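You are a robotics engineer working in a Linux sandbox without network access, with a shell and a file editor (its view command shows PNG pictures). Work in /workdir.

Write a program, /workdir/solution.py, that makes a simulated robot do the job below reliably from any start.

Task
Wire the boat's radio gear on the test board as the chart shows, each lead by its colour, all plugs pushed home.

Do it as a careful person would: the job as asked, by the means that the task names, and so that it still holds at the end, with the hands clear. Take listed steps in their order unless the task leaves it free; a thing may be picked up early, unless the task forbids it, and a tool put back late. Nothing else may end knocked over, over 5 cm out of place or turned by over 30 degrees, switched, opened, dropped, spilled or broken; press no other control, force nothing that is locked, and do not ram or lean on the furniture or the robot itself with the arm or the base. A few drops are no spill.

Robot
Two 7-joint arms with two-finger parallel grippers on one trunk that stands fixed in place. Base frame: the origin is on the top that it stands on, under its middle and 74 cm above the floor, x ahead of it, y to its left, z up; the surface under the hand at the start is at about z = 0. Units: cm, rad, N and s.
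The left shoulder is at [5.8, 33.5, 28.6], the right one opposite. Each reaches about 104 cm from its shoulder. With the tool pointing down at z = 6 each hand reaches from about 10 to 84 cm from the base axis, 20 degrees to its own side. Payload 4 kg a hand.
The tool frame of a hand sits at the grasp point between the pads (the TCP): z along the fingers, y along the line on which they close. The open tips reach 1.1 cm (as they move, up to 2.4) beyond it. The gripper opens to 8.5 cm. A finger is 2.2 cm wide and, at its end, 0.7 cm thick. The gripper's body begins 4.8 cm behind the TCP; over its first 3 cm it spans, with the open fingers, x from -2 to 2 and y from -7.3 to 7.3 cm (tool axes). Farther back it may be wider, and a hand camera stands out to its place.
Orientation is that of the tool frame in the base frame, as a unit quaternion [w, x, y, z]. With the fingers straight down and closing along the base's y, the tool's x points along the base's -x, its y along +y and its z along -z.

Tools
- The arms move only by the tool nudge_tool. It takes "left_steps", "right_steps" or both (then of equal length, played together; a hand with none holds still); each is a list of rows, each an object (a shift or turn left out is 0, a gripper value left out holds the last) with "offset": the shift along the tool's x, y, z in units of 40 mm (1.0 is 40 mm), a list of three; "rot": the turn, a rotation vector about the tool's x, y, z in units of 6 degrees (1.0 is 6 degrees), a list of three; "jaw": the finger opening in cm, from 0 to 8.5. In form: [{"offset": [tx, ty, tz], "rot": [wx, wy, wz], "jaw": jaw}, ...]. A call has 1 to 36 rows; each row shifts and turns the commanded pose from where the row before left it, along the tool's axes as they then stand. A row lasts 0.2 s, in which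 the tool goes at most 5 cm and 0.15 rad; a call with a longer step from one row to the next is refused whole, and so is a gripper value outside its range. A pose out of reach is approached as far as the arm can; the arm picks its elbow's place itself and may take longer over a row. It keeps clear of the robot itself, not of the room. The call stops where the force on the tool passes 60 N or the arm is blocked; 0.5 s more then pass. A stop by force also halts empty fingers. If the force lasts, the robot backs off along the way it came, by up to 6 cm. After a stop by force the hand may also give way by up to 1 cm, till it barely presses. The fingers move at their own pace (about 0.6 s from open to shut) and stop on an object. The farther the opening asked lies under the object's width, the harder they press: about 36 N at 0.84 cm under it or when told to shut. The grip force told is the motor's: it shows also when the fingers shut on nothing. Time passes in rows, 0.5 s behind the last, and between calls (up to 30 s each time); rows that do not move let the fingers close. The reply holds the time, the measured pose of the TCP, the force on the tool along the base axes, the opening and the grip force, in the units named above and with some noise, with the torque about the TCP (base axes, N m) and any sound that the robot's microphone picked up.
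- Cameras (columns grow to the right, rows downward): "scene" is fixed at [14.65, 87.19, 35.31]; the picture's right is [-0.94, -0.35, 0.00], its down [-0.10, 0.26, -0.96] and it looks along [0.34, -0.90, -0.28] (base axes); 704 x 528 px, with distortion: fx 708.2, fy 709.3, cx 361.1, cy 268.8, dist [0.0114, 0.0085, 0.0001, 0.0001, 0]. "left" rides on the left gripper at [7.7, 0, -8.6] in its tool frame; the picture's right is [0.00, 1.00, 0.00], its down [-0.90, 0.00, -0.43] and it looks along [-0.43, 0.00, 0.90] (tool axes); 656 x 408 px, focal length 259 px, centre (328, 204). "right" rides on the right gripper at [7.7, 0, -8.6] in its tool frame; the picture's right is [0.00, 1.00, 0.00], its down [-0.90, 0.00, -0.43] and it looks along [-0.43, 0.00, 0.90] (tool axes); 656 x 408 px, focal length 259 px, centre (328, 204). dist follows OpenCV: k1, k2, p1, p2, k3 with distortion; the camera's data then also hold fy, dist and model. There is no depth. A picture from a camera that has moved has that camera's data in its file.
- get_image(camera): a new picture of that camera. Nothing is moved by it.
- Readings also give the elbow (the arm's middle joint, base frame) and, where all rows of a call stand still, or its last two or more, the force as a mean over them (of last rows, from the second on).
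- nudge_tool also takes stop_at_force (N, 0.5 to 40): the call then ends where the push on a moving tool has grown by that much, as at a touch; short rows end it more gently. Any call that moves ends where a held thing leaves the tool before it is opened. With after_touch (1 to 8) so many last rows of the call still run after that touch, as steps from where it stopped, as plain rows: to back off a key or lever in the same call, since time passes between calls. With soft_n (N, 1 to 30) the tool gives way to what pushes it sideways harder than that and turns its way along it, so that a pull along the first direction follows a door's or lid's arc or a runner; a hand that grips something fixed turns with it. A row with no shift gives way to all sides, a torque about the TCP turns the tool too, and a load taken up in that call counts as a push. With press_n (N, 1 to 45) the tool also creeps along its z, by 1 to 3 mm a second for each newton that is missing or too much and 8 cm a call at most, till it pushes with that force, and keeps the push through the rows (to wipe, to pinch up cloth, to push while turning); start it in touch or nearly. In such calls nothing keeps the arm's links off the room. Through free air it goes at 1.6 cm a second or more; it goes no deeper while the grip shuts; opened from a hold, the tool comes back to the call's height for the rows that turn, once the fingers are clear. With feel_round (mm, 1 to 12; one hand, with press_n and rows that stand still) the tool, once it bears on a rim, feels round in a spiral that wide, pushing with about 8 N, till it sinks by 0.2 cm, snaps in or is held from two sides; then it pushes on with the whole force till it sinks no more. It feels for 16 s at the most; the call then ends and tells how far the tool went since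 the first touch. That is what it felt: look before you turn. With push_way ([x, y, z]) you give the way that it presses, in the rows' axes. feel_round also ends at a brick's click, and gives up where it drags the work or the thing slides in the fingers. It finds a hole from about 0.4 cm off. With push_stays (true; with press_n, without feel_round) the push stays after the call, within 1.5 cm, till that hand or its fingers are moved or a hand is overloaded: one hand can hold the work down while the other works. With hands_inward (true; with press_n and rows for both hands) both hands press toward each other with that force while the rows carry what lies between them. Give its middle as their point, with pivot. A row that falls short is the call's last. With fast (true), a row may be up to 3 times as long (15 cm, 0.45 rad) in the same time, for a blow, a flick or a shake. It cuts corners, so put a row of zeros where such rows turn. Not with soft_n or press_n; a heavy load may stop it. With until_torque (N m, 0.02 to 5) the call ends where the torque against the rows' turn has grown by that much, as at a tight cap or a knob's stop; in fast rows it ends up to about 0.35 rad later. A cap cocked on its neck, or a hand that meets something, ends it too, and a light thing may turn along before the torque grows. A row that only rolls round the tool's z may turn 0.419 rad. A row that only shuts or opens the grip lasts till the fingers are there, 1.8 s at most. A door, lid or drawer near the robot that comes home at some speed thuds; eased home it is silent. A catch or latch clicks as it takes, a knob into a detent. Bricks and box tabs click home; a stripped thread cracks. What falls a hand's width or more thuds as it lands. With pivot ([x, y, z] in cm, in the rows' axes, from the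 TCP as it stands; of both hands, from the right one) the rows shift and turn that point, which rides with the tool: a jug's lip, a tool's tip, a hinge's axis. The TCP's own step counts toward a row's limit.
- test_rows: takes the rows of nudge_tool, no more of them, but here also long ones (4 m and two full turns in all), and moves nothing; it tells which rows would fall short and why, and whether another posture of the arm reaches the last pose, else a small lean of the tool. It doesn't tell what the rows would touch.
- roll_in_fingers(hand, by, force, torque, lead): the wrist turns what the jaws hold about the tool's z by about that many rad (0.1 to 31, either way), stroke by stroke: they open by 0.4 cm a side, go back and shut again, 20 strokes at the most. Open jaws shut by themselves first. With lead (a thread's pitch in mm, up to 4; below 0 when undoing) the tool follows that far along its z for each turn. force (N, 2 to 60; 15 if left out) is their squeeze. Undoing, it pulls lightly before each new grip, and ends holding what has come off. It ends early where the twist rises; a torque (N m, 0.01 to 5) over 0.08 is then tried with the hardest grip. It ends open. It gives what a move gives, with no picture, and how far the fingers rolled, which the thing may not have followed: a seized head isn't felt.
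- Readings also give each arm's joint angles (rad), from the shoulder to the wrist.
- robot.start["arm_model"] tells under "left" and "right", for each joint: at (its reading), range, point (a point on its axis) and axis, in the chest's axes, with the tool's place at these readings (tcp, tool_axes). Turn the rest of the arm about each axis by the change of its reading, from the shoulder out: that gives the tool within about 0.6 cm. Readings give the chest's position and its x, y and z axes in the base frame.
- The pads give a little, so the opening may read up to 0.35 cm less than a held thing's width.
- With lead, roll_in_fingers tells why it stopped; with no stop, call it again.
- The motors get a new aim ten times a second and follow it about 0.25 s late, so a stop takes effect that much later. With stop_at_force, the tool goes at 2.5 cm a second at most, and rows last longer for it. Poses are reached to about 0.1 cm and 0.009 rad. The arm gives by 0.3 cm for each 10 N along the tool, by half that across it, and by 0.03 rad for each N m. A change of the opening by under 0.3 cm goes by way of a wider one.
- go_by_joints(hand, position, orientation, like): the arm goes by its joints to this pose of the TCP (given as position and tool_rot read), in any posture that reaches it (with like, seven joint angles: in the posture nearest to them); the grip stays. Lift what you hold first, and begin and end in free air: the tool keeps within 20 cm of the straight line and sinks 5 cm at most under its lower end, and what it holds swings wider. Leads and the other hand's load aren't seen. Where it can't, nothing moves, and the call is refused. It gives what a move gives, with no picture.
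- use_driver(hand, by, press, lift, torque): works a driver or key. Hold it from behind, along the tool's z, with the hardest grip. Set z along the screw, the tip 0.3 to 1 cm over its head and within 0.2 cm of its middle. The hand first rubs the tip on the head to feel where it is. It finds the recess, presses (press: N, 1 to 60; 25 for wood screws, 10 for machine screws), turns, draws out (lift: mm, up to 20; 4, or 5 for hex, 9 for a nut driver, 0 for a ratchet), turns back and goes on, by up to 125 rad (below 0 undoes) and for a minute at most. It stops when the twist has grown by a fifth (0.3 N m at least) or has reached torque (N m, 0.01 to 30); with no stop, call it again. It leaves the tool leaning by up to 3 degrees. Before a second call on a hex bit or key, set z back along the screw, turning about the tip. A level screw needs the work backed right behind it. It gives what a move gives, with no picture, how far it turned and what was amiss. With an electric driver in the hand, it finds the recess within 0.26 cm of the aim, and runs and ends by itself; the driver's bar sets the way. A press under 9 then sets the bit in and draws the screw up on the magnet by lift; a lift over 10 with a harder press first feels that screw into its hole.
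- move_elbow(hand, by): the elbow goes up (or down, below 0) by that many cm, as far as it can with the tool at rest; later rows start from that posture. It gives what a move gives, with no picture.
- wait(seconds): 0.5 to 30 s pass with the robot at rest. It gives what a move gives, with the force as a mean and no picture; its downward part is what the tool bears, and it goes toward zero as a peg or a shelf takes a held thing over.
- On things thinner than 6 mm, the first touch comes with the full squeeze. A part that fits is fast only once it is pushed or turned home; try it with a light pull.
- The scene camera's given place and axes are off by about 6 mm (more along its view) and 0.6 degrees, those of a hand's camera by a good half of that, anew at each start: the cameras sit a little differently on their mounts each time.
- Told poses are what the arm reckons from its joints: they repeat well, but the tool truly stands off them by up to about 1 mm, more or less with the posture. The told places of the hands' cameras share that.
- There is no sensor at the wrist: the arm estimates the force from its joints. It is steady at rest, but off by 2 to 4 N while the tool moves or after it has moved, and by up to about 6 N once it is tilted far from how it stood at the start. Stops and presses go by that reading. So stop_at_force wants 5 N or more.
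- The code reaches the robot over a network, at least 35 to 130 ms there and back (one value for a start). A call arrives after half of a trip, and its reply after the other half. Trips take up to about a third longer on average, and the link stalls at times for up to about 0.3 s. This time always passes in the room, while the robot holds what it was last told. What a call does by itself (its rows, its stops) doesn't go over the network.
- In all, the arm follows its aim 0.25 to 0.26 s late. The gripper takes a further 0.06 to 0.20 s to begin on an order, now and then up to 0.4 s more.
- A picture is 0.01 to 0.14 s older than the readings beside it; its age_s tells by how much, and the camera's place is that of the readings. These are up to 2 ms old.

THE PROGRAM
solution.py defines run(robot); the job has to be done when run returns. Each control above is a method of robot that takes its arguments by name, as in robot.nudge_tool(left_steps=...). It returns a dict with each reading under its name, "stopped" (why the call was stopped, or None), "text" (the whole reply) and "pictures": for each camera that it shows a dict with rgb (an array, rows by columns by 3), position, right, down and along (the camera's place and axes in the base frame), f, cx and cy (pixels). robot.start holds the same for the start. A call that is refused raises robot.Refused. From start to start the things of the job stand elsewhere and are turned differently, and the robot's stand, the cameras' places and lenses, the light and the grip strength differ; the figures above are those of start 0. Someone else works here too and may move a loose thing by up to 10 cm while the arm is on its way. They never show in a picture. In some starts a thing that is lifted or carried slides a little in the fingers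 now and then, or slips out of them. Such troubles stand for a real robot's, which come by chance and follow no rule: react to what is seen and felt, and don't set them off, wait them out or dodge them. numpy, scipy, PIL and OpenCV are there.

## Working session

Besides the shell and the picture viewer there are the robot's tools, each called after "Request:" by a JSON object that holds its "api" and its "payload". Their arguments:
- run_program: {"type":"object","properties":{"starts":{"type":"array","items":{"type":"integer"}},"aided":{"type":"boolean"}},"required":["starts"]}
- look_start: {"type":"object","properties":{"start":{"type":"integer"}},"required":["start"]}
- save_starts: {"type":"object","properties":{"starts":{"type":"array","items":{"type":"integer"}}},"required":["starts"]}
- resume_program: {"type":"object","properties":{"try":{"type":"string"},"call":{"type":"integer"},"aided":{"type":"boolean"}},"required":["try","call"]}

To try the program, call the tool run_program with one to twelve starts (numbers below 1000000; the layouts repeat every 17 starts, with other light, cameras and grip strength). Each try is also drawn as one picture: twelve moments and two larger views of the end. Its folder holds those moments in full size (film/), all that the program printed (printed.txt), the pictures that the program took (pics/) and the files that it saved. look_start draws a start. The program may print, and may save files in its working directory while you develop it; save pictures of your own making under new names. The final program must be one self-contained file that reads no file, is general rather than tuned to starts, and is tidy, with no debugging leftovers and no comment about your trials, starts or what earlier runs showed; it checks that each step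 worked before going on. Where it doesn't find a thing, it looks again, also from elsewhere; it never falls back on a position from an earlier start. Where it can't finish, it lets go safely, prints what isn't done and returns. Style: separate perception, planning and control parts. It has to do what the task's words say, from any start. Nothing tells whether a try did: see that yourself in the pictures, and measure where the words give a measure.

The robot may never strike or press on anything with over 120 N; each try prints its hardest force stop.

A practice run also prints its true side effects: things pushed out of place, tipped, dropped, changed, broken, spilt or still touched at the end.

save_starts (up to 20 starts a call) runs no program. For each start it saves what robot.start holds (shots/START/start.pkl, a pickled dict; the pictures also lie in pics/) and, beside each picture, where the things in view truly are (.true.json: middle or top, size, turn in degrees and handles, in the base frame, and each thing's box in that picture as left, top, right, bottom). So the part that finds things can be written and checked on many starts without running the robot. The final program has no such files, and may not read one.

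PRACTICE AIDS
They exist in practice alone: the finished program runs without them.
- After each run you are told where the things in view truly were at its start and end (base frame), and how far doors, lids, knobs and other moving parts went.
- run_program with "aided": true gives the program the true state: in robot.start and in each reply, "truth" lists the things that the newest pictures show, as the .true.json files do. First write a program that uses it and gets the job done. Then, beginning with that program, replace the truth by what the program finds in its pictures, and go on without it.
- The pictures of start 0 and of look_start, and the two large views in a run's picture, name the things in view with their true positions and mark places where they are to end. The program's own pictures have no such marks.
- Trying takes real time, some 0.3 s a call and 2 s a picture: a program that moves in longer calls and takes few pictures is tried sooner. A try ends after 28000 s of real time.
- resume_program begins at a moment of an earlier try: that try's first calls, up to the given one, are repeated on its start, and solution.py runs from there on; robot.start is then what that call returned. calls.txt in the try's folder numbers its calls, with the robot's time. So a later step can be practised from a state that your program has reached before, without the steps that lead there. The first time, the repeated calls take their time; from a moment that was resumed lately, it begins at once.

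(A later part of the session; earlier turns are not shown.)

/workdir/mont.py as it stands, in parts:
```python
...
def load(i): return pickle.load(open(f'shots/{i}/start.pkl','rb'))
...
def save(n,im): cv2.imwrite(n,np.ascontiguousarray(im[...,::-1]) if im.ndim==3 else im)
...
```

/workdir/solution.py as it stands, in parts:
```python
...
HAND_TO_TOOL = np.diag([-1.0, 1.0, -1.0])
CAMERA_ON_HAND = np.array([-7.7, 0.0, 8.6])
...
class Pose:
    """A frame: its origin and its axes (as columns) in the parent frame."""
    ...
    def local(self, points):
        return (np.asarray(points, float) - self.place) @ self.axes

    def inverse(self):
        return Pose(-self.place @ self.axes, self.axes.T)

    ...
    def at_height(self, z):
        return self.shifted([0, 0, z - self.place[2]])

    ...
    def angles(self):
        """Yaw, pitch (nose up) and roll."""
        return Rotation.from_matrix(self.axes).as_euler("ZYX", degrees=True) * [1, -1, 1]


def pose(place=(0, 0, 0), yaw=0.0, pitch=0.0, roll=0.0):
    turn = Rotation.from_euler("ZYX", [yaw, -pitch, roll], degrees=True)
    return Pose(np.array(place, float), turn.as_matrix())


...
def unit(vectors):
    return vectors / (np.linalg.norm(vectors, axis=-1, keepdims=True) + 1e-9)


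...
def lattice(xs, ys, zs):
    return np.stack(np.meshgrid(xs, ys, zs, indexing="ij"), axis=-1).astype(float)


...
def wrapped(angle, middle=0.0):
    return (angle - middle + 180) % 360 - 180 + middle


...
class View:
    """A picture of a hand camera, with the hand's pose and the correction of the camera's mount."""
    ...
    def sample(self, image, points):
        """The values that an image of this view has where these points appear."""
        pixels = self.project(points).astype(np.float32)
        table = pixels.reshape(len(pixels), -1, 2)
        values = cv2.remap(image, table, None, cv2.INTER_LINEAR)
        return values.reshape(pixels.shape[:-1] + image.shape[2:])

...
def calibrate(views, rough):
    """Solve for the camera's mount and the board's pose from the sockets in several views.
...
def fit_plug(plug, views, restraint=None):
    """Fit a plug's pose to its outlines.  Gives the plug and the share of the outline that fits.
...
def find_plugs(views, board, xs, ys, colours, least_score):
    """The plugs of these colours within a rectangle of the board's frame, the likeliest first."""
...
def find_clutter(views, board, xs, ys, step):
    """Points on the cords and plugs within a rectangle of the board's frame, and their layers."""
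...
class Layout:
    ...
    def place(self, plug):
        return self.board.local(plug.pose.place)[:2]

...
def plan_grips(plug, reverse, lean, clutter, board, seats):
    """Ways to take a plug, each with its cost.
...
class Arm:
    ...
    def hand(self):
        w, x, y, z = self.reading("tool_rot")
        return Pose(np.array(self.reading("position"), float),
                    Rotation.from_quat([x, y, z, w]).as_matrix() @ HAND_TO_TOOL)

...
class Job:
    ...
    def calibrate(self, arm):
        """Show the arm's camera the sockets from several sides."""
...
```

View /workdir/v/b.png

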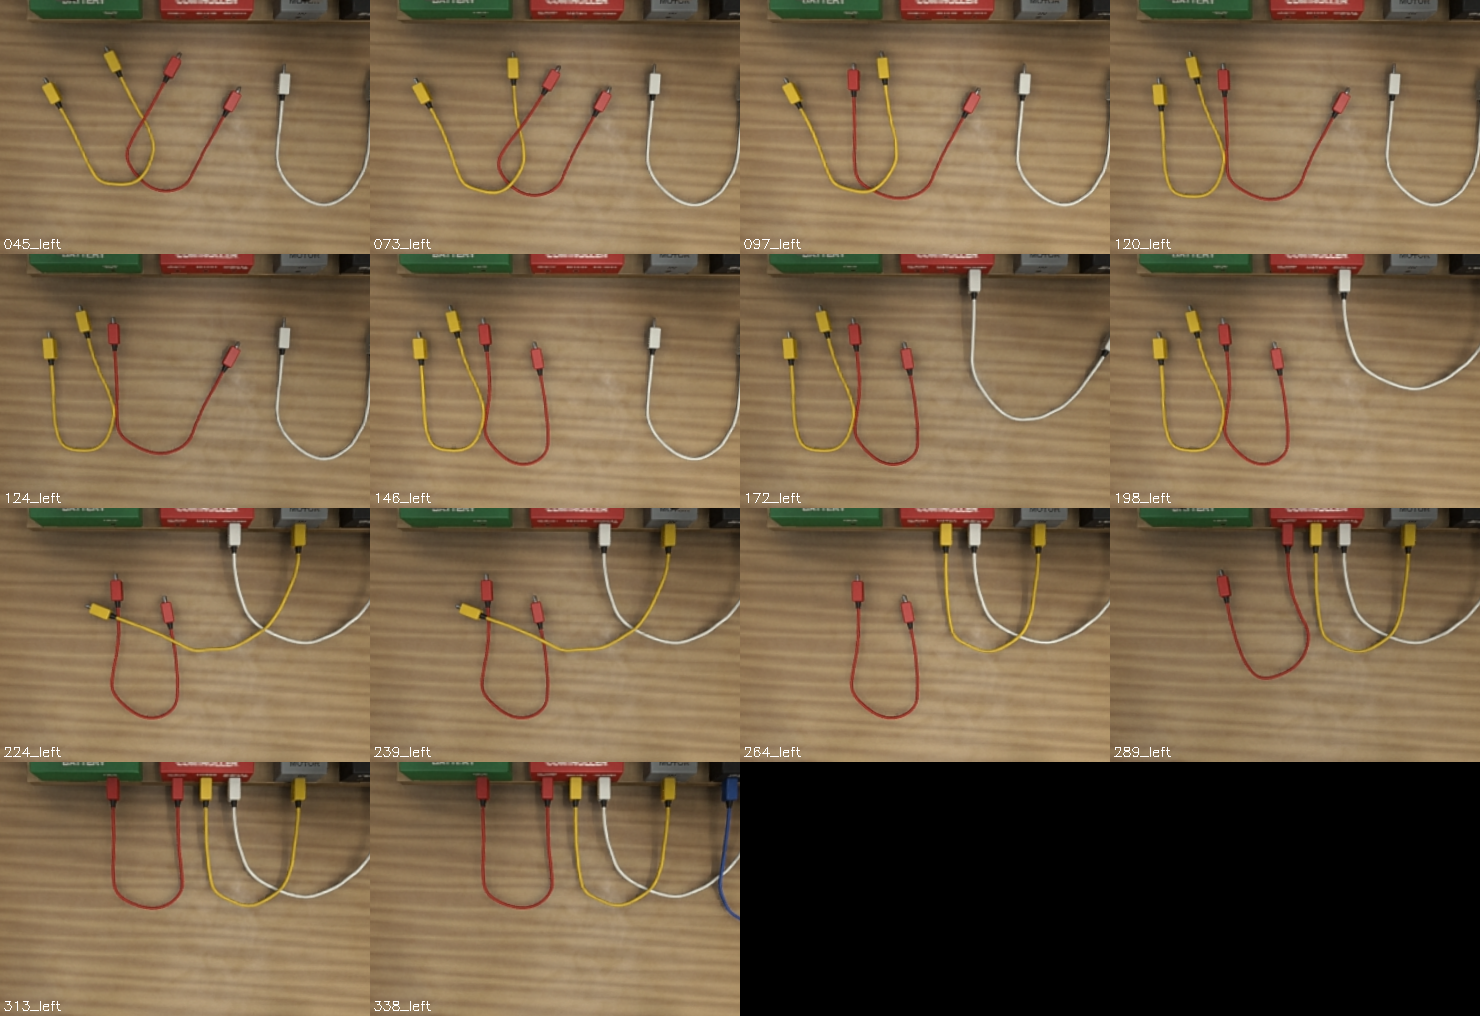

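```bash
cd /workdir && cat > foot.py <<'E'
"""finger footprints of a step in a run without logs"""
import sys,glob,json,cv2,numpy as np
from PIL import Image
from solution import *
CAM=Pose(CAMERA_ON_HAND,HAND_TO_TOOL@np.transpose([[0,1,0],unit(np.array([-.903,0,-.43])),unit(np.array([-.43,0,.903]))]))
def view(f,mount):
    j=json.load(open(f)); j['rgb']=np.array(Image.open(f[:-4]+'png').convert('RGB')); v=View(j,pose(),mount); v.hand=v.told@CAM.inverse(); return v
def files(d,side): return sorted([f for f in glob.glob('runs/%s/pics/*_%s.json'%(d,side))],key=lambda f:int(f.split('/')[-1].split('_')[0]))
num=lambda f:int(f.split('/')[-1].split('_')[0])
import functools
@functools.cache
def cal(d,side,face,y):
    fs=files(d,side); fs=fs[2:8] if side=='left' else fs[1:7]
    return calibrate([view(f,pose()) for f in fs],pose([face,y,0]))
def show(d,side,face,y,ns,colour):
    mount,b=cal(d,side,face,y)
    vs=[view(f,mount) for f in files(d,side) if num(f) in ns]
    x0,y0,_=b.local(vs[-1].hand([0,0,-7]))
    ps=find_plugs(vs[:2],b,(x0-6,min(x0+6,-.3)),(y0-6,y0+6),[colour],1.3)
    p=min(ps,key=lambda p:abs(vs[-1].hand.local(p.pose.place)[1])+abs(wrapped(p.pose.angles[0]-vs[-1].hand.angles[0]))/10); p,_=fit_plug(p,vs)
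    x0,y0,_=b.local(p.pose.place)
    cl=find_clutter(vs,b,(x0-11,min(x0+11,-.3)),(y0-11,y0+11),.15)
    lean=round(vs[-1].hand.angles[1])
    opts=sorted(plan_grips(p,False,lean,cl,b,()),key=lambda o:o[0])
    print(d,ns,p.pose.place.round(2),p.pose.angles.round(1),'lean',lean,[(round(c,2),g.along,g.opening,round(g.hand.place[2],2)) for c,g in opts[:4]])
    g=opts[0][1]; fr=pose(p.pose.place,p.pose.angles[0]).at_height(.9); s=.025
    G=fr(lattice(np.arange(5,-5,-s),np.arange(5,-5,-s),[0]))[:,:,0]
    ims=[]
    for v in vs[:2]:
        im=np.ascontiguousarray(v.sample(v.rgb,G).astype(np.uint8))
        px=lambda P:((5-fr.local(P)[...,1::-1])/s).astype(np.int32)
        for q in px(cl[0]): cv2.circle(im,tuple(q.tolist()),1,(0,255,255),-1)
        for side_ in (-1,1):
            o=g.opening/2
            cv2.polylines(im,[px(g.hand([[-1.1,o*side_,-2.0],[1.1,o*side_,-2.0],[1.1,(o+.7)*side_,-2.0],[-1.1,(o+.7)*side_,-2.0]]))],True,(0,255,0))
        ims.append(im)
    return np.vstack(ims)
if __name__=='__main__':
    ims=[show('021_start417','right',39.5,-8,(212,214,216),'red'),show('021_start417','right',39.5,-8,(227,229,231),'red'),show('021_start417','right',39.5,-8,(292,294,296),'red'),show('021_start91457','left',44.5,2,(228,230,232),'yellow')]
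    Image.fromarray(np.hstack(ims)).save('v/a.png')
E
python3 foot.py
```

```text
021_start417 (212, 214, 216) [24.42  5.12  0.47] [-35.5  -2.   -1.8] lean -3 [(np.float64(0.15), -0.3, 2.2, np.float64(2.52)), (np.float64(0.18), 0.05, 2.2, np.float64(2.52)), (np.float64(0.2), -0.3, 1.9, np.float64(2.52)), (np.float64(0.31), 0.05, 1.9, np.float64(2.52))]
021_start417 (227, 229, 231) [24.4   5.1   0.44] [-35.   -0.7  -1. ] lean 0 [(np.float64(0.16), -0.3, 2.2, np.float64(2.47)), (np.float64(0.18), -0.3, 1.9, np.float64(2.47)), (np.float64(0.24), 0.05, 2.2, np.float64(2.47)), (np.float64(0.31), -0.8, 2.2, np.float64(2.47))]
021_start417 (292, 294, 296) [24.32  5.17  0.47] [-34.8  -1.3  -1.6] lean 0 [(np.float64(0.12), -0.3, 2.2, np.float64(2.47)), (np.float64(0.16), -0.3, 1.9, np.float64(2.47)), (np.float64(0.24), 0.05, 2.2, np.float64(2.47)), (np.float64(0.27), -0.8, 2.2, np.float64(2.47))]
021_start91457 (228, 230, 232) [33.6  27.14  0.75] [69.7 -6.6  4.5] lean -6 [(np.float64(0.07), -0.3, 2.2, np.float64(2.65)), (np.float64(0.14), 0.05, 2.2, np.float64(2.65)), (np.float64(0.19), -0.3, 1.9, np.float64(2.65)), (np.float64(0.29), 0.05, 1.9, np.float64(2.65))]
```

View /workdir/v/a.png

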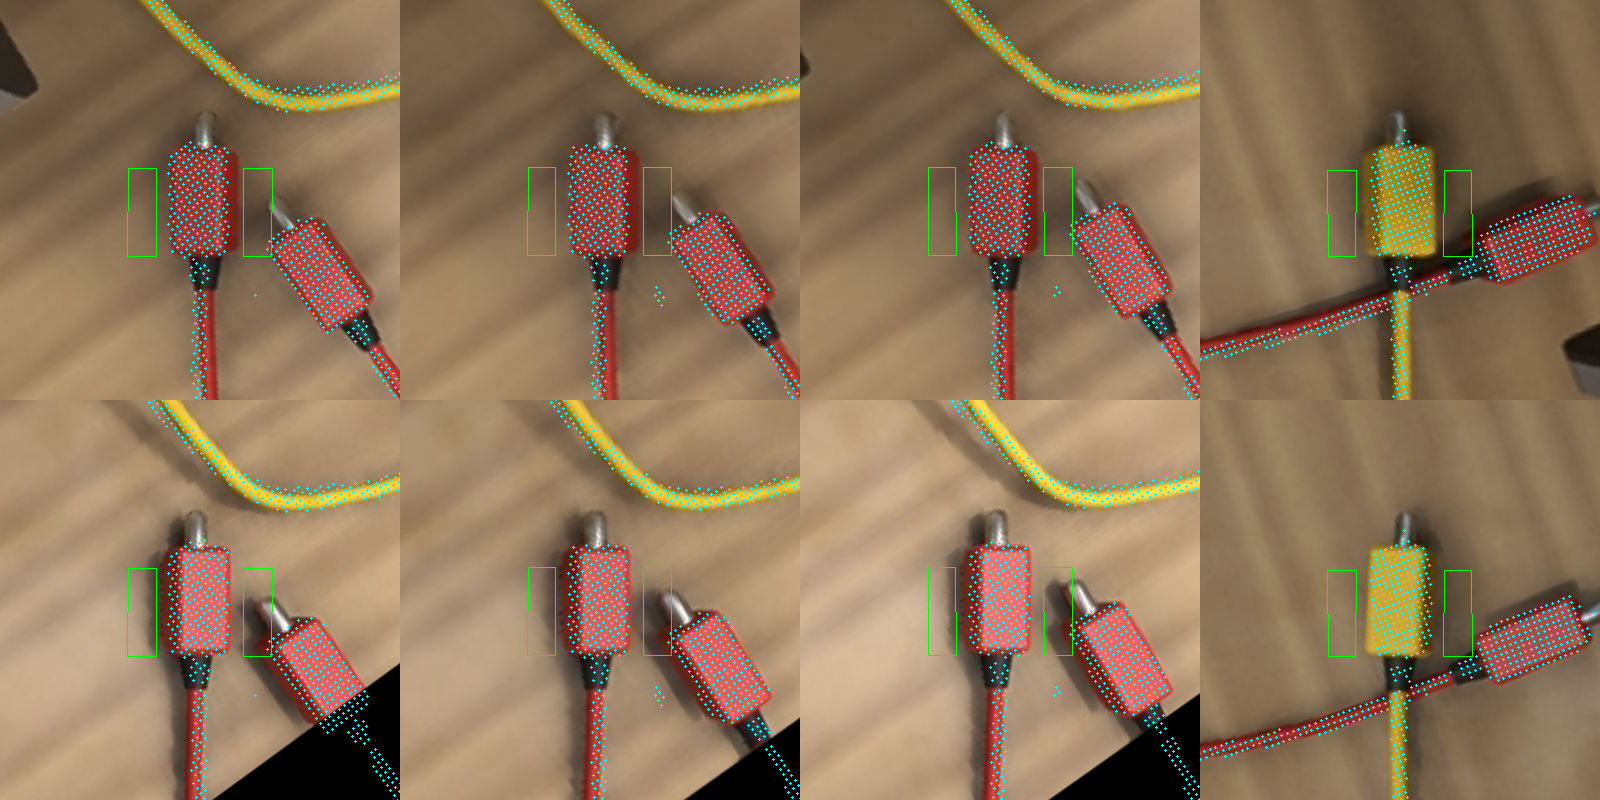

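```bash
cd /workdir && for d in runs/020_* runs/021_*; do cmp -s $d/solution.py solution.py || echo "differs $d"; done; python3 - <<'E'
import glob,json
for d in sorted(glob.glob('runs/02[01]_*')):
    n=[f.split('/')[-1] for f in glob.glob(d+'/pics/*.json') if 'true' not in f and json.load(open(f))['position'][2]<15.0 ]
    print(d,len(n), sorted(n) if len(n)!=8 else '')
print(sorted({int(d.split('start')[1])%17 for d in glob.glob('runs/02[01]_*')}))
E
```

```text
runs/020_start420 8 
runs/020_start421 8 
runs/020_start422 8 
runs/020_start423 8 
runs/020_start424 8 
runs/020_start425 8 
runs/020_start426 8 
runs/020_start427 8 
runs/020_start428 8 
runs/020_start439 8 
runs/020_start443 8 
runs/020_start460 8 
runs/021_start333338 8 
runs/021_start412 8 
runs/021_start413 9 ['096_right.json', '123_right.json', '149_right.json', '176_left.json', '193_right.json', '201_right.json', '226_right.json', '252_left.json', '277_left.json']
runs/021_start414 8 
runs/021_start415 8 
runs/021_start416 8 
runs/021_start417 8 
runs/021_start418 8 
runs/021_start419 8 
runs/021_start606061 8 
runs/021_start880012 8 
runs/021_start91457 8 
[0, 1, 2, 3, 4, 5, 6, 7, 8, 9, 10, 11, 12, 13, 14, 15, 16]
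```

```bash
cd /workdir && cmp solution.py runs/021_start412/solution.py && echo "same as tested" && python3 -c "import ast;ast.parse(open('solution.py').read());print('parses')"; python3 - <<'E'
import json
for n in ('149_right','193_right','201_right'):
    print(n,[round(v,1) for v in json.load(open('runs/021_start413/pics/%s.json'%n))['position']])
E
```

```text
same as tested
parses
149_right [27.2, 7.2, 13.2]
193_right [18.6, 26.9, 14.8]
201_right [25.4, 30.1, 11.8]
```

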